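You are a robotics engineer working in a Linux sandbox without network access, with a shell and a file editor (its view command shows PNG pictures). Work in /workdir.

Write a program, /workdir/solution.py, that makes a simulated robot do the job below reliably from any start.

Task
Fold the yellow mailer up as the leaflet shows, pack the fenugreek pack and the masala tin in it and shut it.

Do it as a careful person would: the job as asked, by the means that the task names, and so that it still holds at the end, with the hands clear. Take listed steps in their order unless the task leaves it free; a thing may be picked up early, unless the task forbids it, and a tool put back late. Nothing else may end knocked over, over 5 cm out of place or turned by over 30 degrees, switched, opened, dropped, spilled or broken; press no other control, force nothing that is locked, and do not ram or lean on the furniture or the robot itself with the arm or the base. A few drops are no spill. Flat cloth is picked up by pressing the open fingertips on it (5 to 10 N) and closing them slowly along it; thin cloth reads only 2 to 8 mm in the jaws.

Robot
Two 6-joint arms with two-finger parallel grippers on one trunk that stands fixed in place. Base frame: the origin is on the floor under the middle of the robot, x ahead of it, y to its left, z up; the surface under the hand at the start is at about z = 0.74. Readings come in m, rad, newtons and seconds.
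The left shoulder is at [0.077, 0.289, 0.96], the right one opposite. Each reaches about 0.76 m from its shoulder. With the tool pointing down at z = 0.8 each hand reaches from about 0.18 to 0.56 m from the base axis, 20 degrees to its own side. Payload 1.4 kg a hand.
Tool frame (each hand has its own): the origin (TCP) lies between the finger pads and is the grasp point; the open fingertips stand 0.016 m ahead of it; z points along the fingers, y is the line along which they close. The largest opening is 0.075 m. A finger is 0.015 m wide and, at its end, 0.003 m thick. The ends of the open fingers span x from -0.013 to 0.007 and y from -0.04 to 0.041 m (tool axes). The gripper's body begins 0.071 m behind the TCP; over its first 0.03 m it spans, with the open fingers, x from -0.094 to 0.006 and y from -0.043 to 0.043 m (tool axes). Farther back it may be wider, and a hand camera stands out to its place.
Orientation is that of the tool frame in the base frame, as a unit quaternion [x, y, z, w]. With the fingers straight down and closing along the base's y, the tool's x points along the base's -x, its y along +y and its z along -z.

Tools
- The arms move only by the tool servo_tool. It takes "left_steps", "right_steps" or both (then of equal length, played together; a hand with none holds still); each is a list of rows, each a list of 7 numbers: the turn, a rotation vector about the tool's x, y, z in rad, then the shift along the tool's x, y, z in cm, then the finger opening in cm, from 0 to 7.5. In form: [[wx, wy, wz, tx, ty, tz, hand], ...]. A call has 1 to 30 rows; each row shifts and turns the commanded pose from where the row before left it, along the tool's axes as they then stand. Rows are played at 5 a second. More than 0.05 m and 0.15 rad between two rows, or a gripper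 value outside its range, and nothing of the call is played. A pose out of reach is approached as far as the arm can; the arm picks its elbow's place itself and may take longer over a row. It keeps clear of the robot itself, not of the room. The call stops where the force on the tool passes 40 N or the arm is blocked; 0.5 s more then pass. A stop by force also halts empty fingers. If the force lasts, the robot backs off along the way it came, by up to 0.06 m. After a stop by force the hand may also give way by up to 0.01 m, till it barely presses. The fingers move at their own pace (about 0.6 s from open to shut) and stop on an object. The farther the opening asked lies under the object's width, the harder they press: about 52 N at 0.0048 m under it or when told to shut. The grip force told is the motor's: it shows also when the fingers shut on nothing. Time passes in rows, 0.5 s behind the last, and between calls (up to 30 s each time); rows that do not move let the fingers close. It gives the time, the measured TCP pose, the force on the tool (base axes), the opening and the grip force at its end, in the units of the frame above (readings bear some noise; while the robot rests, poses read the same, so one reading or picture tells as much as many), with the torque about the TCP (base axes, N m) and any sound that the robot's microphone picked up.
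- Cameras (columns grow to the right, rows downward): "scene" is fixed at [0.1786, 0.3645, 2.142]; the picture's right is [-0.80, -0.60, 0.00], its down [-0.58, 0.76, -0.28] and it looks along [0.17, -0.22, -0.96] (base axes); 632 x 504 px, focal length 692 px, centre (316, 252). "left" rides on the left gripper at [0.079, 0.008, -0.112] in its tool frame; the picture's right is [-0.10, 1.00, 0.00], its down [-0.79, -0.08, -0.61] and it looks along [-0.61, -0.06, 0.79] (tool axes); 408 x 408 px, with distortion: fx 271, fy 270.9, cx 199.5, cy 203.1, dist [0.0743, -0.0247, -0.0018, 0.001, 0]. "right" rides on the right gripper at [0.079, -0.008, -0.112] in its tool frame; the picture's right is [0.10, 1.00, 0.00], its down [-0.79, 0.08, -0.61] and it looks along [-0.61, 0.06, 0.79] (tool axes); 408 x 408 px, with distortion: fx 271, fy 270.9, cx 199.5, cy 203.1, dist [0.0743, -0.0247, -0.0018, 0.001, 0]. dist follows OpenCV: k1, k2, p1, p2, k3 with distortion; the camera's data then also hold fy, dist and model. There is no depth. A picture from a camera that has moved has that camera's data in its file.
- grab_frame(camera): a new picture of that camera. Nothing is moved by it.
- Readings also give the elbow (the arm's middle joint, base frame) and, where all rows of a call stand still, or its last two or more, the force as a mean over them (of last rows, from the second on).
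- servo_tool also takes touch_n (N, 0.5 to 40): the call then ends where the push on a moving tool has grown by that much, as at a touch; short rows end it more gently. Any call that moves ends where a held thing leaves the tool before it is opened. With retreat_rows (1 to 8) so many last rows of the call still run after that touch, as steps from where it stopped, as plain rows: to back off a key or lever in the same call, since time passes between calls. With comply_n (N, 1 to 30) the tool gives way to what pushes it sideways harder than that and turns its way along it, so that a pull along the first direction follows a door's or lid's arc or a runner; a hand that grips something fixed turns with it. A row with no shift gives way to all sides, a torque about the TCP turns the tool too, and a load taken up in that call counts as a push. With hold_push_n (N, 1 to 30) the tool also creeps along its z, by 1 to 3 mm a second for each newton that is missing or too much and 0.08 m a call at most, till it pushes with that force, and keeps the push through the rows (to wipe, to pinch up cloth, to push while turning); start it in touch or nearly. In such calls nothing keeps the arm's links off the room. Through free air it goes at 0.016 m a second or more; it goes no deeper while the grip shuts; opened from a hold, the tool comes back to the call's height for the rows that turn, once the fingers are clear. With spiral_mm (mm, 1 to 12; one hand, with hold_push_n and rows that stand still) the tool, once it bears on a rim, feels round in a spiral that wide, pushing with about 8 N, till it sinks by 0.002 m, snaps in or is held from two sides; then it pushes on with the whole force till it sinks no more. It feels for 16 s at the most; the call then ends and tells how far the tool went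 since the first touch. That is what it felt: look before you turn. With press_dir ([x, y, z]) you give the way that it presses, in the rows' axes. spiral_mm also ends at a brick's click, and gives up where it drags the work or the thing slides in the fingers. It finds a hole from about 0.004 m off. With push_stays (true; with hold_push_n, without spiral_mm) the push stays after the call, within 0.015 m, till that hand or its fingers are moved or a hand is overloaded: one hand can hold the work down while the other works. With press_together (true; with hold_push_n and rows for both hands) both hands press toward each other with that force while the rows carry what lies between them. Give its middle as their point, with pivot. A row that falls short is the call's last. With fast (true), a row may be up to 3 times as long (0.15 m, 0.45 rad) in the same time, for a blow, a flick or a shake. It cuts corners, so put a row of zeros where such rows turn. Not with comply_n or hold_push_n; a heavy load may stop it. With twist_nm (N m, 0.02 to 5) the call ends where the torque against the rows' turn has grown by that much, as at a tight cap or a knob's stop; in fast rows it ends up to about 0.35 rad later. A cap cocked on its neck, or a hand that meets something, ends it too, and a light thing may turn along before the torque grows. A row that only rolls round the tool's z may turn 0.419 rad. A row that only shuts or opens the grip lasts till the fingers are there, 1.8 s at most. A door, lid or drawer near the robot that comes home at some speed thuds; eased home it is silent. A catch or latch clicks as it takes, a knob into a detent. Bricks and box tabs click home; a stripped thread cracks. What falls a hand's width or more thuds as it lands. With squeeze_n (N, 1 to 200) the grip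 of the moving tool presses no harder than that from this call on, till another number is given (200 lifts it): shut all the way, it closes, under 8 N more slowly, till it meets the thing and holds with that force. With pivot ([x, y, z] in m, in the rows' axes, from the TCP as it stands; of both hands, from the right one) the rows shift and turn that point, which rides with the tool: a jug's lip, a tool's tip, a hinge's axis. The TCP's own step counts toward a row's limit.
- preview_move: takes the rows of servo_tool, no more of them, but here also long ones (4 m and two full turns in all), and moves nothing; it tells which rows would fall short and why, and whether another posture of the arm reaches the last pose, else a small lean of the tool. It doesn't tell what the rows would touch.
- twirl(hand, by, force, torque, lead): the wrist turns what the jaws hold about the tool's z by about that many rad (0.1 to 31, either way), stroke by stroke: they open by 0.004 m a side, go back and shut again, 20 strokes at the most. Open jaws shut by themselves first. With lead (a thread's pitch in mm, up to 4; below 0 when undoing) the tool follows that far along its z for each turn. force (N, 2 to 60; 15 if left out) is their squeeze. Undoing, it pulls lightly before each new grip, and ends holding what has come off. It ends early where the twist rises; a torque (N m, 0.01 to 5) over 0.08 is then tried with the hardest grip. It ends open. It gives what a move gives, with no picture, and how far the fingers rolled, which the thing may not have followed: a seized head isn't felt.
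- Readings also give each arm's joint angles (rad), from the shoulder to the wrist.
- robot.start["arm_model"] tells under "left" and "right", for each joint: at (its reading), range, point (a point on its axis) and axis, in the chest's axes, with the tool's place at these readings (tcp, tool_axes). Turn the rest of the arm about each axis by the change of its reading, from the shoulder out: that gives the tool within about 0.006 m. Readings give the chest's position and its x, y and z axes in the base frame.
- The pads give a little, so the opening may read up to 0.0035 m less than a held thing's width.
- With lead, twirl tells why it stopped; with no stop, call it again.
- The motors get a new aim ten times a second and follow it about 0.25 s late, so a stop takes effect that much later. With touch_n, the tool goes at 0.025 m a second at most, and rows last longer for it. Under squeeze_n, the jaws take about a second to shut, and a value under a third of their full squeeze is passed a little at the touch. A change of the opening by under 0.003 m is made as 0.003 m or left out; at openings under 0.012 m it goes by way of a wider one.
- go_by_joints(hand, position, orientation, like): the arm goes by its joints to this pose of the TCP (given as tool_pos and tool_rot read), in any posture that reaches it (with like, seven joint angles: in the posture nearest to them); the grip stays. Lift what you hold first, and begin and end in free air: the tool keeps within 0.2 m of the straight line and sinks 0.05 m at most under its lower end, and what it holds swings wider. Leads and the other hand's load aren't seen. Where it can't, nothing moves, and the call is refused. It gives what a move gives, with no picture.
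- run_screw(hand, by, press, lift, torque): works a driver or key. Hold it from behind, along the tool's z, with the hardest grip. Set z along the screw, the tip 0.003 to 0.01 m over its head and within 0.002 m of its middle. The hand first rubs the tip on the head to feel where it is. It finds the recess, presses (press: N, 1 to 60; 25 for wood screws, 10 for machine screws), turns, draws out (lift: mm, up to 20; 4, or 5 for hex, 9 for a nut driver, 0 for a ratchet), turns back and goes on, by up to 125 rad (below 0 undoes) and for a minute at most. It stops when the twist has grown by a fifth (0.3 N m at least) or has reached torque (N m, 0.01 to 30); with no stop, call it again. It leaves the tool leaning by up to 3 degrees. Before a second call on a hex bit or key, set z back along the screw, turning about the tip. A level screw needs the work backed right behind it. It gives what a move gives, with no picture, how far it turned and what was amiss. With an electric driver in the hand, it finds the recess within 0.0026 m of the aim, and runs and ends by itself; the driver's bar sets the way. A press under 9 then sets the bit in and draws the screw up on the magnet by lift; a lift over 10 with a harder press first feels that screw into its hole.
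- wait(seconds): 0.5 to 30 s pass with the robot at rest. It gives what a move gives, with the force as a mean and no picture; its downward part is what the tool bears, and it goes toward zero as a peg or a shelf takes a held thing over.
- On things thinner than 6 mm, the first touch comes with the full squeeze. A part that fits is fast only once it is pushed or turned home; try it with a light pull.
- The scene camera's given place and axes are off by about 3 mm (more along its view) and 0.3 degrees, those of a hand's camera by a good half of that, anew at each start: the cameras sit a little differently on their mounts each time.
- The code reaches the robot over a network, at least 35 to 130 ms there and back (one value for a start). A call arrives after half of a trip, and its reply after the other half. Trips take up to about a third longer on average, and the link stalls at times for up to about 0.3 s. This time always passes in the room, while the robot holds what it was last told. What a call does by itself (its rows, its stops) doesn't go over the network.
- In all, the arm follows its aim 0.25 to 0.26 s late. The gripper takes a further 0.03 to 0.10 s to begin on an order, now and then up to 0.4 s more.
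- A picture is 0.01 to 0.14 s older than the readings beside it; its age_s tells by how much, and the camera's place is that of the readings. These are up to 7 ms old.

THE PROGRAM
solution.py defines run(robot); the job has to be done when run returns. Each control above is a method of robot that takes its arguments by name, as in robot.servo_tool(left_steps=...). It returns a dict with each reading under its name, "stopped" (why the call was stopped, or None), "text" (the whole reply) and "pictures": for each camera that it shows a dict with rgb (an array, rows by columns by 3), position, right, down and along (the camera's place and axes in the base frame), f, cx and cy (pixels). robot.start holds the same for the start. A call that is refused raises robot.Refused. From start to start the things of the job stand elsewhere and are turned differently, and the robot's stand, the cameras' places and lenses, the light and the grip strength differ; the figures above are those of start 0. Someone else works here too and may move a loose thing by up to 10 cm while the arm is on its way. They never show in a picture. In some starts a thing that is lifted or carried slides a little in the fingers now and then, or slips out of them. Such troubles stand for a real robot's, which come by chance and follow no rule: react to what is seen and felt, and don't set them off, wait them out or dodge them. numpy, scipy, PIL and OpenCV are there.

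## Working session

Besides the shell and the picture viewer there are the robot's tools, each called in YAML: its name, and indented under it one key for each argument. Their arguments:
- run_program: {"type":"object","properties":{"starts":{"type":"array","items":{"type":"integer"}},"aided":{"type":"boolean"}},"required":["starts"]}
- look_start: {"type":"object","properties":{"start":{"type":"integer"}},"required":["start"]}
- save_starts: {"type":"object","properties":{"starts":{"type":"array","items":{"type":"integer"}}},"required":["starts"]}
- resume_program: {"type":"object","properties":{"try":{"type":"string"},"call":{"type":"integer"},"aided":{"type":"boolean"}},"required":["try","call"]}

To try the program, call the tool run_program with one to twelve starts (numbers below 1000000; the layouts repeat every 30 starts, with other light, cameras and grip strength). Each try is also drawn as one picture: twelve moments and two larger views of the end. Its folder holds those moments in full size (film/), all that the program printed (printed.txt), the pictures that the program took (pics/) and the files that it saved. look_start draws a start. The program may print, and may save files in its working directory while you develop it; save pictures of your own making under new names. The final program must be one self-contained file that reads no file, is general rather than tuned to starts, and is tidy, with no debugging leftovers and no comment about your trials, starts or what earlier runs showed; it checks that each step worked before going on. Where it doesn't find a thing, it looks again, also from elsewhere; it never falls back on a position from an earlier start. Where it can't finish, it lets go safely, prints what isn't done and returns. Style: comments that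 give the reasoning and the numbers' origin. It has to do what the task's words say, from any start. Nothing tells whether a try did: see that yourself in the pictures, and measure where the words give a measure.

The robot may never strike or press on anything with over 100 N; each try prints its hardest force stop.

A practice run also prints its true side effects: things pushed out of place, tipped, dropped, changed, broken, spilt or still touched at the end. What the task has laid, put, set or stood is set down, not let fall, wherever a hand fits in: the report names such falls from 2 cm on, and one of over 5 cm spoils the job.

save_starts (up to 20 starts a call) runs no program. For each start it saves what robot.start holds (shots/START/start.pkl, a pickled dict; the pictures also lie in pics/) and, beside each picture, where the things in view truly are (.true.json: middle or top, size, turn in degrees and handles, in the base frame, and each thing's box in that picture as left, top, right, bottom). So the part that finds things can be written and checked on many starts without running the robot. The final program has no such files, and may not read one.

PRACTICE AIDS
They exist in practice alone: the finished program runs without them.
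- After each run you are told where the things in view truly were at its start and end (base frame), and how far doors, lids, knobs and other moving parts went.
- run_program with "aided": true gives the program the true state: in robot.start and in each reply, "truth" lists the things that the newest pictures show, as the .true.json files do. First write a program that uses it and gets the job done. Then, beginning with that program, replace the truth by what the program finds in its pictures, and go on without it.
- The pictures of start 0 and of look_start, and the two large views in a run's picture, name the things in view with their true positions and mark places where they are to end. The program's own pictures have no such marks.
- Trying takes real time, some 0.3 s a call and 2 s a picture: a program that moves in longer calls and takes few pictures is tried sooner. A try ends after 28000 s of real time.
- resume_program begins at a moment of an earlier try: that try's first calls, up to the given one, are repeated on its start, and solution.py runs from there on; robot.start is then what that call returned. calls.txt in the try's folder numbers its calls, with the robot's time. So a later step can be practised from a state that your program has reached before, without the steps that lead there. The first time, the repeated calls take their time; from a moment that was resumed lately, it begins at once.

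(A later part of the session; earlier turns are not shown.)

```bash
cd /workdir; cat src/a_geometry.py
```

```text
import cv2
import numpy as np
from scipy.linalg import block_diag
from scipy.optimize import least_squares
from scipy.sparse.csgraph import dijkstra
from scipy.spatial import cKDTree
from scipy.spatial.transform import Rotation

LEFT, RIGHT = 'left', 'right'
SIDES = (LEFT, RIGHT)
X, Y, Z = np.eye(3)
TABLE = 740.0
HALF = 1.5


# ---------------------------------------------------------------- frames
def unit(v):
    v = np.asarray(v, float)
    return v / np.maximum(np.linalg.norm(v, axis=-1, keepdims=True), 1e-12)


def cos(degrees):
    return np.cos(np.radians(degrees))


def sin(degrees):
    return np.sin(np.radians(degrees))


def frame(axes=np.eye(3), origin=(0, 0, 0)):
    axes, origin = np.asarray(axes, float), np.asarray(origin, float)
    pose = np.zeros(np.broadcast_shapes(axes.shape[:-2], origin.shape[:-1]) + (4, 4))
    pose[..., :3, :3], pose[..., :3, 3], pose[..., 3, 3] = axes, origin, 1
    return pose


def shift(by):
    return frame(origin=by)


def spin(axis, radians):
    """Rotation matrices about one unit axis."""
    k = np.cross(np.eye(3), axis)
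    a = np.asarray(radians, float)[..., None, None]
    return np.eye(3) + np.sin(a) * k + (1 - np.cos(a)) * (k @ k)


def turn(axis, degrees, about=(0, 0, 0)):
    return shift(about) @ frame(spin(axis, np.radians(degrees))) @ shift(-np.asarray(about, float))


def from_rotvec(v):
    return spin(unit(v), np.linalg.norm(v))


def to_rotvec(axes):
    return Rotation.from_matrix(axes).as_rotvec()


def moved(pose, points):
    points = np.asarray(points, float)
    if points.ndim == 1:
        return pose[..., :3, :3] @ points + pose[..., :3, 3]
    return points @ np.swapaxes(pose[..., :3, :3], -1, -2) + pose[..., None, :3, 3]


def inverse(pose):
    back = np.swapaxes(pose[..., :3, :3], -1, -2)
    return frame(back, -(back @ pose[..., :3, 3:])[..., 0])


def lying(x, y, yaw):
    """Frame of something that lies on the table, at the middle of the card's thickness."""
    x, y, yaw = np.broadcast_arrays(x, y, yaw)
    return frame(spin(Z, np.radians(yaw)), np.stack([x, y, np.full(x.shape, TABLE + HALF)], -1))


def place_of(pose):
    return np.array([pose[0, 3], pose[1, 3], np.degrees(np.arctan2(pose[1, 0], pose[0, 0]))])


# ---------------------------------------------------------------- the arms
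ROOT = {LEFT: np.array([60., 300, 960]), RIGHT: np.array([60., -300, 960])}
LINKS = np.array([(20, 0, 0), (0, 0, 264), (-60, 0, 245), (0, 0, 74.)])
WRIST = np.array([-44, 0, -166.3])
MOTOR = np.array([-66., 0, 0])
LOW = np.array([-2.58, -1.536, 0.35, -1.536, -1.536, -2.06])
HIGH = np.array([2.58, 2.06, 3.054, 1.536, 1.536, 2.06])
STIFFNESS = np.array([80, 80, 80, 10, 10, 10.])


def joints_of(side, reading):
    q, sign = reading[side + '_joint angles'], 1 if side == RIGHT else -1
    return np.array([sign * q[0], q[1], q[3], q[4], sign * (q[5] - np.pi / 2), sign * q[6]])


def forward(side, q):
    """Tool pose and the five points shoulder, elbow, forearm's end, wrist, wrist motor."""
    heading = spin(Z, q[..., 0])
    points = [ROOT[side] + heading @ LINKS[0]]
    for i in (1, 2, 3):
        axes = heading @ spin(Y, q[..., 1:i + 1].sum(-1))
        points.append(points[-1] + axes @ LINKS[i])
    points.append(points[-1] + axes @ MOTOR)
    axes = axes @ spin(X, q[..., 4]) @ spin(Z, q[..., 5])
    return frame(axes, points[3] - axes @ WRIST), np.stack(points, -2)


def backward(side, pose):
    """Joint angles for tool poses, and how far (rad) they stay inside the joints' ranges."""
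    x, y, z = np.moveaxis(moved(pose, WRIST) - ROOT[side], -1, 0)
    heading = np.arctan2(y, x)
    m = spin(Z, -heading) @ pose[..., :3, :3]
    dip = np.arctan2(m[..., 0, 2], m[..., 2, 2]) % (2 * np.pi)
    out, up = np.hypot(x, y) - LINKS[0, 0] - LINKS[3, 2] * np.sin(dip), z - LINKS[3, 2] * np.cos(dip)
    upper, fore = np.linalg.norm(LINKS[1:3], axis=1)
    bend = np.arccos(np.clip((out ** 2 + up ** 2 - upper ** 2 - fore ** 2) / (2 * upper * fore), -1, 1))
    shoulder = np.arctan2(out, up) - np.arctan2(fore * np.sin(bend), upper + fore * np.cos(bend))
    elbow = bend - np.arctan2(LINKS[2, 0], LINKS[2, 2])
    q = np.stack([heading, shoulder, elbow, dip - shoulder - elbow, -np.arcsin(np.clip(m[..., 1, 2], -1, 1)),
                  np.arctan2(m[..., 1, 0], m[..., 1, 1])], -1)
    return q, np.minimum(q - LOW, HIGH - q).min(-1)


def hinges(side, q):
    """The joints' axes and a point on each."""
    pose, at = forward(side, q)
    heading = spin(Z, q[..., 0])
    bend, swing = heading[..., 1], (heading @ spin(Y, q[..., 1:4].sum(-1)))[..., 0]
    return (np.stack([heading[..., 2], bend, bend, bend, swing, pose[..., :3, 2]], -2),
            np.concatenate([0 * at[..., :1, :] + ROOT[side], at[..., (0, 1, 2, 3, 3), :]], -2))


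def levers(side, q, point):
    """Motion (m per rad) of a point of the tool for each joint."""
    axes, anchors = hinges(side, q)
    return np.cross(axes, moved(forward(side, q)[0], point)[..., None, :] - anchors) / 1000


def softness(side, q):
    """How far (degrees per N) the hand tips over when its fingertips press down."""
    pose, at = forward(side, q)
    arms = (moved(pose, TIP)[..., None, :] - at) @ spin(Z, q[..., 0])
    ahead = (arms[..., :3, 0] / STIFFNESS[1:4]).sum(-1)
    aside = arms[..., 3, 1] * np.cos(q[..., 1:4].sum(-1)) / STIFFNESS[4]
    return np.degrees(np.hypot(ahead, aside) / 1000)


# ---------------------------------------------------------------- the hand's shape
TIP = np.array([2., 0, 16])
FINGER = np.array([(-60, -80, 24), (-43, -46, 17), (-19, -30, 7.5), (4, -13, 3.5), (16, -2, 3.)])
FINGER_BACK = 7.0
LINK = 42
BLOCKS = np.array([[(-94, -45, -101), (8, 45, -60)], [(68, -24, -136), (100, 24, -104)],
                   [(-14, -8, -130), (70, 8, -115)], [(-76, -32, -198), (-12, 32, -100)]], float)
BONES = np.array([np.interp(np.r_[0:1:6j, 1.2:2:6j, 2.33:4:6j], range(5), one) for one in np.eye(5)]).T


def lattice(low, high, step):
    axes = [np.linspace(a, b, int(np.ceil((b - a) / step)) + 1) for a, b in zip(low, high)]
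    return np.stack(np.meshgrid(*axes), -1).reshape(-1, len(axes))


CORNERS = np.vstack([lattice(a, b, 999) for a, b in BLOCKS])
BULK = np.vstack([lattice(a, b, 34) for a, b in BLOCKS])


def finger_points(opening):
    return np.array([(x, s * (opening / 2 + y), z) for s in (1, -1) for z, edge, thick in FINGER
                     for x in (edge, FINGER_BACK) for y in (0, thick)])


HULL = np.vstack([CORNERS, finger_points(50)[1::2]])


def finger_gap(points, opening):
    """Distance of points (tool axes) from the fingers, never overrated."""
    x, y, z = np.moveaxis(points, -1, 0)
    out = abs(y) - opening / 2
    edge, thick = np.interp(z, FINGER[:, 0], FINGER[:, 1]), np.interp(z, FINGER[:, 0], FINGER[:, 2])
    return np.maximum.reduce([z - FINGER[-1, 0], FINGER[0, 0] - z, x - FINGER_BACK, 0.75 * (edge - x),
                              -out, out - thick])


def body_gap(points):
    x, y, z = np.moveaxis(points, -1, 0)
    return np.minimum.reduce([np.maximum(np.maximum(abs(x - c[0]) - h[0], abs(y - c[1]) - h[1]), abs(z - c[2]) - h[2])
                              for c, h in zip(BLOCKS.mean(1), (BLOCKS[:, 1] - BLOCKS[:, 0]) / 2)])


def bones(points):
    """Points along upper arm (6), forearm (6), wrist (3) and wrist motor (3)."""
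    return BONES @ points


GUARDED = np.vstack([CORNERS, finger_points(75).reshape(2, len(FINGER), 4, 3)[:, (0, -1), 1::2].reshape(-1, 3)])


def trunk_gap(pose):
    """Room between the hand and where it may not go: the robot's stand and the arms' feet, which the robot refuses
    to come within 22 mm of, and the room's side walls."""
    x, y, z = np.moveaxis(moved(pose, GUARDED), -1, 0)
    stand = np.linalg.norm(np.maximum([x - 146, abs(y) - 426, z - 851], 0), axis=0)
    foot = np.linalg.norm([x - 60, abs(y) - 300, np.maximum(z - 980, 0)], axis=0) - 51
    return np.minimum.reduce([stand - 22, foot - 22, x - 40, y + 570, 720 - y]).min(-1)


# ---------------------------------------------------------------- the blank
def mirrored(half):
    return half + [(-u, v) for u, v in half[::-1]]


def blank():
    """name: (parent, point on the crease, direction away from the crease, outline)."""
    panels = {'floor': (None, None, None, mirrored([(103.2, -61.5), (103.2, 61.5)])),
              'front wall': ('floor', (0, -61.5), (0, -1), mirrored([(100, -61.5), (100, -124.5)])),
              'back wall': ('floor', (0, 61.5), (0, 1), mirrored([(100, 61.5), (100, 125)])),
              'lid': ('back wall', (0, 125), (0, 1), mirrored([(92, 125), (92, 243)])),
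              'flap': ('lid', (0, 243), (0, 1), mirrored([(87, 243), (87, 280), (81, 294), (67, 300)]))}
    ear = [(100, 66), (153, 66), (157, 70), (157, 106), (133, 119), (100, 122)]
    for side, s in ((LEFT, -1), (RIGHT, 1)):
        for name, parent, outline in (
                ('front ear', 'front wall', [(u, -v) for u, v in ear]),
                ('back ear', 'back wall', ear),
                ('outer wall', 'floor', [(103.2, -61.5), (166.3, -61.5), (166.3, 61.5), (103.2, 61.5)]),
                ('wall top', side + ' outer wall', [(166.3, -58.5), (173, -58.5), (173, 58.5), (166.3, 58.5)]),
                ('inner wall', side + ' wall top', [(173, -58.5), (235, -56), (235, 56), (173, 58.5)]),
                ('wing', 'lid', [(92, 125), (110, 135), (130, 156), (146, 180), (146, 217), (92, 236)])):
            panels[side + ' ' + name] = (parent, (s * outline[0][0], 0), (s, 0), [(s * u, v) for u, v in outline])
    return panels


def anticlockwise(outline):
    p = np.array(outline, float)
    q = np.roll(p, -1, 0)
    return p if (p[:, 0] * q[:, 1] - p[:, 1] * q[:, 0]).sum() > 0 else p[::-1]


PANELS = blank()
NAMES = list(PANELS)
INDEX = {name: i for i, name in enumerate(NAMES)}
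OUTLINE = {name: anticlockwise(panel[3]) for name, panel in PANELS.items()}
OUTWARD = {name: unit(np.roll(p, -1, 0) - p)[:, ::-1] * (1, -1) for name, p in OUTLINE.items()}


def flat(p):
    p = np.asarray(p, float)
    return np.concatenate([p, np.zeros(p.shape[:-1] + (1,))], -1)


def crease(name):
    """A point on a panel's crease, the direction away from it and the axis it folds up about."""
    point, out = flat(PANELS[name][1]), flat(PANELS[name][2])
    return point, out, np.cross(out, Z)


def outside(name, p):
    """How far points of the flat blank lie outside a panel (below 0: inside)."""
    return (p[..., :2] @ OUTWARD[name].T - (OUTWARD[name] * OUTLINE[name]).sum(1)).max(-1)


def folded(angles):
    """Every panel's frame in the floor's."""
    poses = [np.eye(4)]
    for name in NAMES[1:]:
        point, _, axis = crease(name)
        poses.append(poses[INDEX[PANELS[name][0]]] @ turn(axis, angles.get(name, 0), point))
    return np.array(poses)


def rim(outline, step):
    """Points along an outline and its outward normals there."""
    points, normals = [], []
    for a, b in zip(outline, np.roll(outline, -1, 0)):
        count = int(np.ceil(np.linalg.norm(b - a) / step))
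        points += [a + (b - a) * (i + 0.5) / count for i in range(count)]
        normals += [unit(b - a)[::-1] * (1, -1)] * count
    return flat(points), flat(normals)


def dots(name):
    inner = lattice(OUTLINE[name].min(0), OUTLINE[name].max(0), 15)
    return np.vstack([flat(OUTLINE[name]), rim(OUTLINE[name], 8)[0], flat(inner[outside(name, inner) < -5])])


DOTS = np.vstack([dots(name) for name in NAMES])
DOT_PANEL = np.concatenate([np.full(len(dots(name)), i) for i, name in enumerate(NAMES)])


def carried(poses, panels, points):
    return (poses[panels, :3, :3] @ points[..., None])[..., 0] + poses[panels, :3, 3]


def cloud(angles):
    return carried(folded(angles), DOT_PANEL, DOTS)
```

```bash
cd /workdir; cat src/b_ways.py
```

```text
# ---------------------------------------------------------------- ways of using a hand on the box
class Trouble(Exception):
    """A step went wrong in a way that looking again and retrying may mend."""


class Ways:
    """Alternatives for one hand.  Each is a few key poses in the floor's frame, one for each stage; a stage is
    (angles of the creases, jaw opening, panels that the fingers may touch)."""

    def __init__(self, options, stages, press=0):
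        self.stages, self.press = stages, press
        poses = np.array([o[0] for o in options]).reshape(max(len(options), 1), -1, 4, 4)
        room = np.min(moved(poses, CORNERS)[..., 2], axis=(1, 2), initial=99) - 6
        clouds = [cloud(stage[0]) for stage in stages]
        for i, (points, (_, opening, touching)) in enumerate(zip(clouds, stages) if options else ()):
            live = np.flatnonzero(room > 1)
            raised = points[:, 2] > 2
            free = ~np.isin(DOT_PANEL[raised], [INDEX[name] for name in touching])
            for part in np.array_split(live, len(live) // 100 + 1):
                local = moved(inverse(poses[part, i % poses.shape[1]]), points[raised]).astype(np.float32)
                gap = np.minimum(body_gap(local).min(-1, initial=99) - 3,
                                 finger_gap(local[:, free], opening).min(-1, initial=99))
                room[part] = np.minimum(room[part], gap - HALF)
        keep = np.flatnonzero(room[:len(options)] > 1)
        if not len(keep):
            raise Trouble('the card leaves no room for the hand')
        self.poses, self.room = poses[keep], room[keep]
        self.merit = np.minimum(self.room, 12) / 12 - np.array([options[i][1] for i in keep])
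        self.details = [options[i][2] for i in keep]
        self.trees = [cKDTree(points) for points in (clouds if poses.shape[1] > 1 else [np.vstack(clouds)])]

    def reach(self, hand, box, spare, some=slice(None)):
        """Scores and joint angles of the ways with the box there, and which of them this arm can follow."""
        poses = box @ self.poses[some]
        q, margin = hand.roughly(poses)
        margin = np.minimum(margin, 0.08 + (trunk_gap(poses) - 5 - self.press / 2) / 120).min(-1, initial=9)
        score = self.merit[some] + np.minimum(margin, 0.35) / 0.35
        if self.press:
            score -= np.maximum(softness(hand.side, q[:, 0]) * self.press - 8, 0) / 10
        return score, q, np.flatnonzero((margin > spare) & (abs(np.diff(q, axis=1)).max((1, 2), initial=0) < 1.7))

    def hope(self, hand, box):
        """A quick guess at the best score, from a sample of the ways."""
        score, _, good = self.reach(hand, box, 0.13, np.argsort(-self.merit)[::len(self.merit) // 100 + 1])
        return score[good].max(initial=-9)

    def ranked(self, hand, box, ground, spare, most=100):
        """(score, index, joints) of the ways that this arm can follow with its links clear of the card, best first."""
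        side = hand.side
        score, q, good = self.reach(hand, box, spare)
        if self.press:
            tips = moved(box @ self.poses[good, 0], TIP + np.outer((-1, 1), Y) * self.stages[0][1] / 2)
            good = good[tips[..., 0].min(-1) > ground.edge + 12]
        good = good[np.argsort(-score[good])[:most]]
        aimed = forward(side, q[good] - levers(side, q[good], TIP)[..., 2] * self.press / STIFFNESS)[0]
        good = good[(ground.above(moved(box @ self.poses[good], HULL)).min((1, 2)) > 3) & (trunk_gap(aimed).min(-1) > 12)]
        links = moved(inverse(box), bones(forward(side, q[good])[1])[..., 8:, :])
        gap = np.min([tree.query(links[:, i], distance_upper_bound=LINK + 20)[0].min(-1)
                      for i, tree in enumerate(self.trees)], 0) - LINK
        score[good] -= np.maximum(20 - gap, 0) / 40
        return [(score[i], i, q[i]) for i in sorted(good[gap > 0], key=lambda i: -score[i])]


def pointing(along, across, tip):
    """Tool pose with the fingers along one direction, closing along another, the fingertip at a point."""
    return frame(np.array([np.cross(across, along), across, along]).T, tip) @ shift(-TIP)


def upright(heading, aside, ahead, tip=(0, 0, 0)):
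    """Fingers down with the camera toward heading, then the wrist leaned toward +v (ahead) and +u (aside)."""
    lean = spin(Y, np.radians(aside)) @ spin(X, np.radians(-ahead))
    return pointing(lean @ -Z, lean @ (sin(heading), -cos(heading), 0), tip)


LEANS = [(a, b) for a in (-45, -30, -15, 0, 15, 30, 45) for b in (-40, -25, -10, 5, 20) if np.hypot(a, b) < 53]


def blend(a, b, part):
    return {name: a.get(name, 0) * (1 - part) + b.get(name, 0) * part for name in {*a, *b}}


def between(path, part):
    """The creases' angles some part of the way along a list of states."""
    i = min(int(part * (len(path) - 1)), len(path) - 2)
    return blend(path[i], path[i + 1], part * (len(path) - 1) - i)


class Bite:
    """Open jaws across a crease that lies flat: the inner fingertip pins the card at the crease, the outer one
    bears on the free edge, and tilting the hand about the inner one levers the panel up."""

    def __init__(self, name, along, camera, lean, width, risen):
        point, self.out, axis = crease(name)
        self.point, self.camera, self.lean = point + abs(axis) * along, axis * camera, lean
        self.edge = width * cos(risen)
        self.inset = np.clip(69 - self.edge, 5, 13)
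        self.opening = min(75, self.edge + self.inset + 7)
        self.inward = -np.sign(self.pose(0, 0)[:3, 1] @ self.out)

    def pose(self, tilt, height, opening=None, inset=None):
        up = Z * cos(tilt) - self.out * sin(tilt)
        along = -up * cos(self.lean) - self.camera * sin(self.lean)
        across = np.cross(along, self.camera * cos(self.lean) - up * sin(self.lean))
        inner = self.point - self.out * (self.inset if inset is None else inset) + Z * height
        return pointing(along, across, inner + across * np.sign(across @ self.out) * (opening or self.opening) / 2)


def bite_ways(name, angles, places, width, touching, tilt):
    risen, options = angles.get(name, 0), []
    for along in places:
        for camera in (1, -1):
            for lean in (-22, -11, 0, 12, 24, 34):
                bite = Bite(name, along, camera, lean, width, risen)
                shut = bite.edge + bite.inset
                poses = [bite.pose(-2, 1), bite.pose(tilt / 2, 2, shut), bite.pose(tilt, 2, shut)]
                options.append((poses, abs(lean - 12) / 60, bite))
    return Ways(options, [(angles, bite.opening, touching)] + [({**angles, name: risen + more}, shut, touching)
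                                                               for more in (tilt / 2, tilt)], 16)


def grasps(name, depth):
    """Tool poses on the flat blank that pinch a panel about depth deep, across any stretch of its free edge."""
    for angle in range(0, 360, 15):
        along = np.array([cos(angle), sin(angle), 0])
        for point, normal in zip(*rim(OUTLINE[name], 16)):
            tip = point + along * depth
            before = point - np.outer((3, 12, 25), along)
            if normal @ along < -0.7 and outside(name, tip) < -12 and \
                    all((outside(other, before) > 1).all() for other in NAMES):
                for across in (Z, -Z):
                    yield pointing(along, across, tip), 0.5 * (1 + normal @ along)


def deep_grasps(side):
    s = 1 if side == RIGHT else -1
    for v in (-12, 0, 12):
        for angle in (0, 10, 20, 30, 40):
            for across in (Z, -Z):
                yield pointing(np.array([-s * cos(angle), sin(angle), 0]), across, (s * 164.5, v, 0)), angle / 100 + abs(v) / 60


def pinch_ways(name, path, entry=None, also=(), holds=None, depth=22):
    """Pinch a panel and carry it through a list of states.  With entry, the open jaws come in as they would for that
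    state, and shutting them bends the panel there from the first state."""
    i = INDEX[name]
    start = entry or path[0]
    parts = np.linspace(0, 1, 5)
    states = [between([start] + path[1:], part) for part in parts]
    frames = np.array([folded(state)[i] for state in states])
    first = folded(path[0])[i]
    options = []
    for grasp, cost in holds or grasps(name, depth):
        near = frames[0] @ grasp
        near[:3, 3] += moved(first @ grasp, TIP - 10 * Z) - moved(near, TIP - 10 * Z)
        poses = [near @ shift(-(depth + 18) * Z), near, *(frames @ grasp)]
        options.append((poses, cost, grasp))
    return Ways(options, [(path[0], 44, also)] * 2 + [(state, 3, (name, *also)) for state in states])


def hold_ways(path, spots):
    """One shut hand presses the blank on the table, at one of these (u, v, cost)."""
    poses = [(upright(heading, *lean), np.hypot(*lean) / 150) for heading in range(0, 360, 30) for lean in LEANS]
    options = [([shift((u, v, HALF)) @ pose], cost + more, None)
               for u, v, cost in spots for pose, more in poses]
    return Ways(options, [(between(path, part), 0, ()) for part in np.linspace(1, 0, 11)], 16)


def grip_ways(path):
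    """One hand holds the box by its front wall, which it keeps upright."""
    first, *rest = [{**state, 'front wall': 90} for state in path]
    return pinch_ways('front wall', [path[0], *rest], first)


FINGER_EDGES = np.array([(x, y, z) for z in np.arange(16, -40, -2.)
                         for x in (np.interp(z, FINGER[:, 0], FINGER[:, 1]), FINGER_BACK)
                         for y in (0, np.interp(z, FINGER[:, 0], FINGER[:, 2]))])
SHUT_EDGES = np.vstack([FINGER_EDGES, FINGER_EDGES * (1, -1, 1)])


def behind(name, panel, spot, hand, edges=SHUT_EDGES):
    """The hand, turned as given, with its fingertip at a spot of a panel and then drawn back till it only just
    touches the panel's underside."""
    pose = shift(moved(panel, flat(spot))) @ hand
    local = moved(inverse(panel) @ pose, edges)
    depth = np.where(outside(name, local) < 0, local[..., 2], 0).max(-1) + HALF
    return shift(-depth[..., None] * panel[:3, 2]) @ pose


def pushing(name, path, spot, hand, sway, part):
    """Pose some part of the way through a push; the hand sways by (aside, ahead) degrees over the whole of it."""
    first, later = np.array(spot[0]), np.array(spot[-1])
    hand = turn(Y, sway[0] * part) @ turn(X, -sway[1] * part) @ hand
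    return behind(name, folded(between(path, part))[INDEX[name]], first + (later - first) * min(4 * part, 1), hand)


def push_ways(name, path, spots, touching=(), sways=((0, 0),), leans=LEANS):
    """Shut fingers push a panel through a list of states.  spots: (u, v) where they bear at first, and later."""
    parts = np.linspace(0, 1, 7)
    states = [between(path, part) for part in parts]
    panels = np.array([folded(state)[INDEX[name]] for state in states])
    hands = np.array([upright(heading, *lean) for heading in range(0, 360, 30) for lean in leans])
    options = []
    for spot in spots:
        for sway in sways:
            poses = np.stack([pushing(name, path, spot, hands, sway, part) for part in parts], 1)
            # Fingers that have to move along their own length towards the wrist would only slide off the edge.
            slip = -(poses[..., :3, 2] * panels[:, :3, 2]).sum(-1).min(1)
            # Where the shaft bears on the panel's edge instead of the tip on its face, the push has other levers.
            aloof = -moved(inverse(panels) @ poses, TIP)[:, :3, 2].min(1)
            cost = (1 + poses[..., 2, 2].mean(1)) / 2 + np.maximum(slip - 0.3, 0) + np.maximum(aloof - 8, 0) / 12
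            clear = shift(-10 * panels[0, :3, 2]) @ poses[:, :1]
            poses = np.concatenate([clear @ shift(-45 * Z), clear, poses], 1)
            good = (slip < 0.9) & (moved(poses, TIP)[..., 2].min(1) > 2)
            options += [(poses[i], cost[i] + np.hypot(*sway) / 300, (spot, hands[i], sway)) for i in np.flatnonzero(good)]
    return Ways(options, [(path[0], 0, ()), (path[0], 0, (name,))] + [(state, 0, (name, *touching)) for state in states])


class Roll:
    """The inner fingertip takes a side wall from the table up, over the top and down inside the box.  On the way
    the jaws open, so that the outer fingertip backs the outer wall, and at the end they squeeze the double wall."""
    # outer wall; both creases of the wall top together; the inner and the outer fingertip's distance along their
    # panels; how far the jaws have opened towards the outer wall
    KEYS = np.array([(0, 0, 50, 50, 0), (30, 55, 40, 36, 0.6), (60, 60, 38, 40, 1), (88, 64, 38, 48, 1),
                     (88, 92, 40, 44, 1), (88, 122, 42, 36, 1), (88, 152, 42, 27, 1), (90, 180, 42, 21, 1)], float)

    def __init__(self, side, angles, along, heading, ahead):
        self.side, self.angles, self.along, self.heading, self.ahead = side, angles, along, heading, ahead
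        self.sign = 1 if side == RIGHT else -1
        outer, top = angles.get(side + ' outer wall', 0), sum(angles.get(side + part, 0) for part in (' wall top', ' inner wall'))
        self.keys = self.KEYS[np.searchsorted(self.KEYS[1:3, 0], outer + 12):].copy()
        # The inner wall has to stay bent beyond its rest, or the fingertip has no hold on it.
        self.keys[:, 1] = np.maximum(self.keys[:, 1], top + 20)
        self.keys[0, :2] = outer, top

    def at(self, step):
        """Pose, opening and state at a key, or between two."""
        outer, top, reach, low, share = (np.interp(step, range(len(self.keys)), column) for column in self.keys.T)
        # The narrow wall top follows late: the inner wall's crease has been broken before and is the softer one.
        late = np.interp(top, (0, 62, 140, 180), (0, 11, 14, 90))
        wall, name = self.side + ' outer wall', self.side + ' inner wall'
        state = {**self.angles, wall: outer, self.side + ' wall top': late, name: top - late}
        panels, spot = folded(state), (self.sign * (173 + reach), self.along)
        span = moved(panels[INDEX[wall]], (self.sign * (103.2 + low), self.along, -HALF)) \
            - moved(panels[INDEX[name]], (*spot, -HALF))
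        lean = min(48, np.degrees(np.arctan2(-span[2], self.sign * span[0]))) if share else 48
        hand = upright(self.heading, self.sign * lean, self.ahead)
        opening = share * min(72, np.linalg.norm(span))
        inner = np.array([1, -np.sign(hand[0, 1] * self.sign), 1])
        gap = Y * inner * opening / 2
        return behind(name, panels[INDEX[name]], spot, hand @ shift(-gap), FINGER_EDGES * inner + gap), opening, state


def roll_ways(side, angles):
    options, touching = [], [side + part for part in (' inner wall', ' wall top', ' outer wall', ' front ear', ' back ear')]
    for along in (-24, -12, 0, 12, 24):
        for heading in (90, -90):
            for ahead in (-35, -25, -15, -5, 5):
                roll = Roll(side, angles, along, heading, ahead)
                keys = [roll.at(i) for i in range(len(roll.keys))]
                options.append(([keys[0][0] @ shift(-40 * Z)] + [key[0] for key in keys], abs(along) / 60 + abs(ahead) / 100, roll))
    return Ways(options, [(angles, keys[0][1], touching)] + [(state, opening, touching) for _, opening, state in keys])


CORE = np.array([(-44, 0, -130), (-44, 0, -80), (-22, 0, -30), (0, 0, 0), (30, 0, -120), (85, 0, -120.)])
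GIRTH = np.r_[[52] * 15, [41] * 3, 48, 57, 47, 22, 22, 22]
APART = GIRTH[:, None] + GIRTH
APART[-len(CORE):, -len(CORE):] = -99
SKIN = np.vstack([BULK, finger_points(0), finger_points(60)])


def arms_gap(side, q, other_q):
    """Room between two arms, for all their postures.  The girths include the margin that the robot keeps."""
    pose, points = forward(side, q)
    other_pose, other_points = forward(other(side), other_q)
    mine = np.concatenate([bones(points), moved(pose, CORE)], -2)
    links = np.linalg.norm(mine[..., None, :] - np.vstack([bones(other_points), moved(other_pose, CORE)]), axis=-1) - APART
    local = moved(inverse(pose), moved(other_pose, SKIN))
    return np.minimum(links.min((-1, -2)), np.minimum(body_gap(local), finger_gap(local, 0)).min(-1) - 10)


def other(side):
    return LEFT if side == RIGHT else RIGHT


def choose(hands, box, ground, work, hold=None, spare=0.08):
    """Best (score, side, way of working, way of holding) with the box there, or None."""
    best = None
    for side in SIDES:
        workers = work.ranked(hands[side], box, ground, spare)
        holders = hold.ranked(hands[other(side)], box, ground, spare) if hold and workers else []
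        for score, i, q in workers[:8]:
            j = None
            if hold:
                if not holders:
                    break
                held = np.array([h[2][-1] for h in holders[:100]])
                gaps = np.min([arms_gap(other(side), held, at) for at in q], 0)
                total = np.array([h[0] for h in holders[:100]]) + np.minimum(gaps, 40) / 40 - 99 * (gaps < 13)
                score, j = score + total.max() - 3, holders[total.argmax()][1]
            if score > -50 and (best is None or score > best[0]):
                best = (score, side, i, j)
    return best
```

```bash
cd /workdir; cat src/c_motion.py
```

```text
# ---------------------------------------------------------------- moving the arms
FRICTION = np.array([7, 21, 16, 12, 15, 14]) / 1000
SWEEP = np.array([350, 350, 300, 200, 170, 90])
NO_FORCE = np.zeros(3)


def joint_distance(a, b):
    return np.linalg.norm((a - b) * SWEEP, axis=-1)


class Hand:
    """One arm.  goal: the joint angles it should rest at; aim: those it is told, which lie beyond the goal by the
    joints' friction and by the give that makes the wanted force."""

    def __init__(self, side, reading):
        self.side, self.opening = side, reading[side + '_gripper_width'] * 1000
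        self.fault, self.doubt = np.zeros(9), np.diag(np.square([1.2, 1.2, 1.2, 2.5, 2.5, 2.5, 6, 6, 1.5]))
        self.twist, self.offset = np.eye(3), np.zeros(3)
        self.seat, self.seats = np.zeros(3), []
        self.read(reading)
        self.restart()

    def read(self, reading):
        self.q = joints_of(self.side, reading)
        self.width = reading[self.side + '_gripper_width'] * 1000
        self.force = np.array(reading[self.side + '_ft_force'])
        self.read_pose = frame(Rotation.from_quat(reading[self.side + '_tool_rot']).as_matrix(),
                               np.array(reading[self.side + '_tool_pos']) * 1000)

    def restart(self):
        self.aim, self.goal, self.give = self.q, self.q, np.zeros(6)

    def placed(self, q):
        """Where the tool and the links truly are at these readings."""
        pose, points = forward(self.side, q + np.radians(self.fault[:6]))
        return frame(self.twist @ pose[..., :3, :3], pose[..., :3, 3] + self.fault[6:] + self.offset), points + self.fault[6:]

    def pose(self):
        return self.placed(self.q)[0]

    def roughly(self, pose):
        q = backward(self.side, shift(-self.fault[6:]) @ pose)[0] - np.radians(self.fault[:6])
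        return q, np.minimum(q - LOW, HIGH - q).min(-1)

    def joints_for(self, pose):
        return self.roughly(frame(self.twist.T @ pose[:3, :3], pose[:3, 3] - self.offset))

    def effects(self):
        """How the tool turns (degrees) and shifts (mm) with each fault."""
        axes, anchors = hinges(self.side, self.q)
        return np.block([[axes.T, np.zeros((3, 3))], [np.radians(np.cross(axes, self.pose()[:3, 3] - anchors)).T, np.eye(3)]])

    def spread(self):
        return self.effects() @ self.doubt @ self.effects().T + np.diag(np.square([0.5] * 3 + [2] * 3))

    def learn(self, error, left):
        """A picture has shown the tool off by this error, but for the covariance left.  What the faults can explain
        of it holds everywhere; the rest holds around here."""
        pose, spread = self.pose(), self.spread()
        gain = self.doubt @ self.effects().T @ np.linalg.inv(spread)
        self.fault = self.fault + gain @ error
        self.doubt = self.doubt - gain @ (spread - left) @ gain.T + np.diag(np.square([0.04] * 6 + [0.2] * 3))
        now = self.pose()
        self.twist = from_rotvec(np.radians(error[:3])) @ pose[:3, :3] @ now[:3, :3].T @ self.twist
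        self.offset = self.offset + pose[:3, 3] + error[3:] - now[:3, 3]

    def track(self, stops, point, step, swing):
        """(joints, opening, give) row by row; the tool's point goes straight from stop to stop."""
        pose, opening, give, out = self.placed(self.goal)[0], self.opening, self.give, []
        for target, wanted, force in stops:
            wanted = opening if wanted is None else wanted
            a, b = moved(pose, point), moved(target, point)
            rotvec = to_rotvec(pose[:3, :3].T @ target[:3, :3])
            low = moved(target, finger_points(wanted))[:, 2].min() < TABLE + 15
            count = int(np.ceil(max(np.linalg.norm(b - a) / step, np.linalg.norm(rotvec) / swing,
                                    low * (a - b)[2] / 8, 1)))
            for part in np.arange(1, count + 1) / count:
                q, margin = self.joints_for(frame(pose[:3, :3] @ from_rotvec(rotvec * part), a + (b - a) * part)
                                            @ shift(-np.asarray(point)))
                if margin < -0.02:
                    raise Trouble(f'the {self.side} arm does not reach there')
                share = min(1, 14 / (softness(self.side, q) * np.linalg.norm(force) + 1e-6))
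                out.append((q, opening + (wanted - opening) * part,
                            give * (1 - part) + levers(self.side, q, point) @ force * share / STIFFNESS * part))
            pose, opening, give = target, wanted, out[-1][2]
        return out

    def rows(self, track):
        """A joint that moves is led by its friction; the lead builds up within the first few mrad."""
        rows = []
        for q, opening, give in track:
            lead = self.aim - self.goal - self.give
            lead = np.clip(lead + 8 * (q + give - self.goal - self.give),
                           np.minimum(lead, -FRICTION), np.maximum(lead, FRICTION))
            self.goal, self.give, self.opening = q, give, opening
            rows += self.rows_to(q + give + lead)
        return rows

    def rows_to(self, aim):
        aim = np.clip(aim, LOW + 0.004, HIGH - 0.004)
        start, end = forward(self.side, self.aim)[0], forward(self.side, aim)[0]
        rotvec, way = to_rotvec(start[:3, :3].T @ end[:3, :3]), end[:3, 3] - start[:3, 3]
        count = int(np.ceil(max(np.linalg.norm(way) / 49, np.linalg.norm(rotvec) / 0.148, 1)))
        self.aim = aim
        return [[*map(float, rotvec / count), *map(float, way @ start[:3, :3] @ from_rotvec(rotvec * i / count) / count / 10),
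                 float(np.clip(self.opening / 10, 0, 7.5))] for i in range(count)]


class Rig:
    """Both arms, and what is known of the things around them."""

    def __init__(self, robot):
        self.robot = robot
        self.hands = {side: Hand(side, robot.start) for side in SIDES}
        self.box, self.angles = np.eye(4), {}
        self.ground, self.eye, self.holds = None, None, {}
        self.random = np.random.default_rng(0)

    def heard(self, reply):
        for hand in self.hands.values():
            hand.read(reply)

    def play(self, hand, rows, hold=2, **options):
        rows = rows + [[0.] * 6 + [float(np.clip(hand.opening / 10, 0, 7.5))]] * hold
        for i in range(0, len(rows), 30):
            reply = self.robot.servo_tool(**{hand.side + '_steps': rows[i:i + 30]}, **options)
            self.heard(reply)
            if reply['stopped'] or 'out of reach' in reply['text']:
                if not reply['stopped']:
                    self.start_afresh(hand)
                hand.restart()
                raise Trouble(f'the {hand.side} arm was stopped: {reply["stopped"]}')

    def start_afresh(self, hand):
        """After a row has fallen short, only a move to a given pose tells where the arm is being sent."""
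        try:
            self.heard(self.robot.go_by_joints(
                hand=hand.side, position=list(hand.read_pose[:3, 3] / 1000 + 0.004 * Z),
                orientation=list(Rotation.from_matrix(hand.read_pose[:3, :3]).as_quat())))
        except self.robot.Refused:
            pass

    def move(self, hand, stops, point=TIP, step=30, swing=0.09, hold=2, **options):
        """stops: poses in the floor's frame, or (pose, opening), or (pose, opening, force in the floor's axes)."""
        stops = [(*stop, NO_FORCE)[:3] if isinstance(stop, tuple) else (stop, None, NO_FORCE) for stop in stops]
        stops = [(self.box @ pose, opening, self.box[:3, :3] @ force) for pose, opening, force in stops]
        self.play(hand, hand.rows(hand.track(stops, point, step, swing)), hold, **options)

    def wait(self, seconds):
        for part in np.diff(np.linspace(0, seconds, int(np.ceil(seconds / 30)) + 1)):
            self.heard(self.robot.wait(seconds=float(part)))

    def at(self, hand):
        return inverse(self.box) @ hand.pose()

    def settle(self, hand, within=1.5, point=TIP):
        """Take up what the joints lack of their goal; one that has to turn back first crosses its friction."""
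        way = np.sign(hand.aim - hand.goal - hand.give)
        for _ in range(4):
            lack = hand.goal - hand.q
            if np.linalg.norm(lack @ levers(hand.side, hand.q, point)) * 1000 < within:
                return
            lack *= abs(lack) > 0.0012
            back = (lack != 0) & (np.sign(lack) != way)
            way = np.where(lack != 0, np.sign(lack), way)
            self.play(hand, hand.rows_to(hand.aim + lack + back * way * FRICTION * 1.1), 1)

    def room(self, hand, q, things, opening):
        """Clearance (mm) of an arm in these postures from things, table, trunk and the other arm."""
        pose, points = hand.placed(q)
        local = moved(inverse(pose), things).astype(np.float32)
        hull = moved(pose, np.vstack([CORNERS, finger_points(opening)]))
        lowest = np.minimum(hull[..., 2] - TABLE, self.ground.above(hull)).min(-1)
        links = cKDTree(things).query(bones(points)[..., 6:, :])[0].min(-1)
        return np.minimum.reduce([np.minimum(body_gap(local), finger_gap(local, opening)).min(-1), lowest,
                                  links - LINK, trunk_gap(pose) + 5, np.minimum(q - LOW, HIGH - q).min(-1) * 300,
                                  arms_gap(hand.side, q, self.hands[other(hand.side)].q)])

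    def route(self, hand, end, opening):
        """Straight legs in joint space to a posture.  They may lead through postures that back off from either end
        and through others drawn at random.  The room asked for grows from what there is at the ends to 20 mm."""
        things = moved(self.box, cloud(self.angles))
        things = np.vstack([things[things[:, 2] > TABLE + 4], (0, 0, 0)])
        ends = np.array([hand.goal, end])
        least = np.array([self.room(hand, ends[i], things, w) for i, w in enumerate((hand.opening, opening))])

        def roomy(q, wanted):
            far = joint_distance(q[:, None], ends)
            asked = np.minimum(wanted, (np.minimum(least * wanted / 28, least - 2) + wanted / 200 * far).min(-1))
            widths = np.interp(far[:, 0] / (far.sum(1) + 1e-6), (0.3, 0.7), (hand.opening, opening))
            return np.array([self.room(hand, one, things, w) for one, w in zip(q, widths)]) >= asked

        def free(a, b, wanted):
            q = np.linspace(a, b, int(joint_distance(a, b) / 20) + 3)[1:-1]
            return all(roomy(q[i::4], wanted).all() for i in (2, 0, 1, 3) if len(q) > i)

        poses, nodes, known = forward(hand.side, ends)[0], ends, {}
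        vias = backward(hand.side, np.concatenate([backed for far in (40, 80, 130) for backed in
                                                   (shift(far * Z) @ poses, poses @ shift(-far * Z))]))[0]
        for spread, wanted in ((50, 20), (90, 20), (50, 20), (130, 12), (90, 12), (90, 7), (90, 7)):
            nodes = np.vstack([nodes, vias[roomy(vias, wanted)]])
            known = {leg: good for leg, good in known.items() if good}
            cost = joint_distance(nodes[:, None], nodes) + 60
            for _ in range(200):
                for (i, j), good in known.items():
                    cost[i, j] = cost[j, i] = cost[i, j] * good
                before = dijkstra(cost, indices=1, return_predecessors=True)[1]
                if before[0] < 0:
                    break
                way = [0]
                while way[-1] != 1:
                    way.append(before[way[-1]])
                for leg in zip(way, way[1:]):
                    if leg not in known:
                        known[leg] = free(*nodes[list(leg)], wanted)
                    if not known[leg]:
                        break
                else:
                    return nodes[way[1:]]
            a, b = nodes[self.random.integers(len(nodes), size=(2, 30))]
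            vias = a + (b - a) * self.random.random((30, 1)) + self.random.normal(0, spread, (30, 6)) / SWEEP
        raise Trouble(f'no free way for the {hand.side} arm')

    def travel(self, hand, pose, opening, pace=1.0, squeeze=200):
        """Through free air to a pose in the base frame; the jaws change midway."""
        hand.twist, hand.offset = np.eye(3), np.zeros(3)
        end, margin = hand.joints_for(pose)
        if margin < 0:
            raise Trouble(f'the {hand.side} arm does not reach there')
        track, start = [], hand.goal
        for via in self.route(hand, end, opening):
            poses = forward(hand.side, np.linspace(start, via, 9))[0]
            count = max(np.linalg.norm(np.diff(poses[:, :3, 3], axis=0), axis=1).sum() / 42,
                        np.linalg.norm(np.diff(poses[:, :3, :3], axis=0), axis=(1, 2)).sum() / 0.18) / pace
            track += [*np.linspace(start, via, int(count) + 2)[1:], via]
            start = via
        widths = np.interp(np.linspace(0, 1, len(track)), (0.3, 0.7), (hand.opening, opening))
        self.play(hand, hand.rows([(q, w, np.zeros(6)) for q, w in zip(track, widths)]), 1, squeeze_n=squeeze)
```

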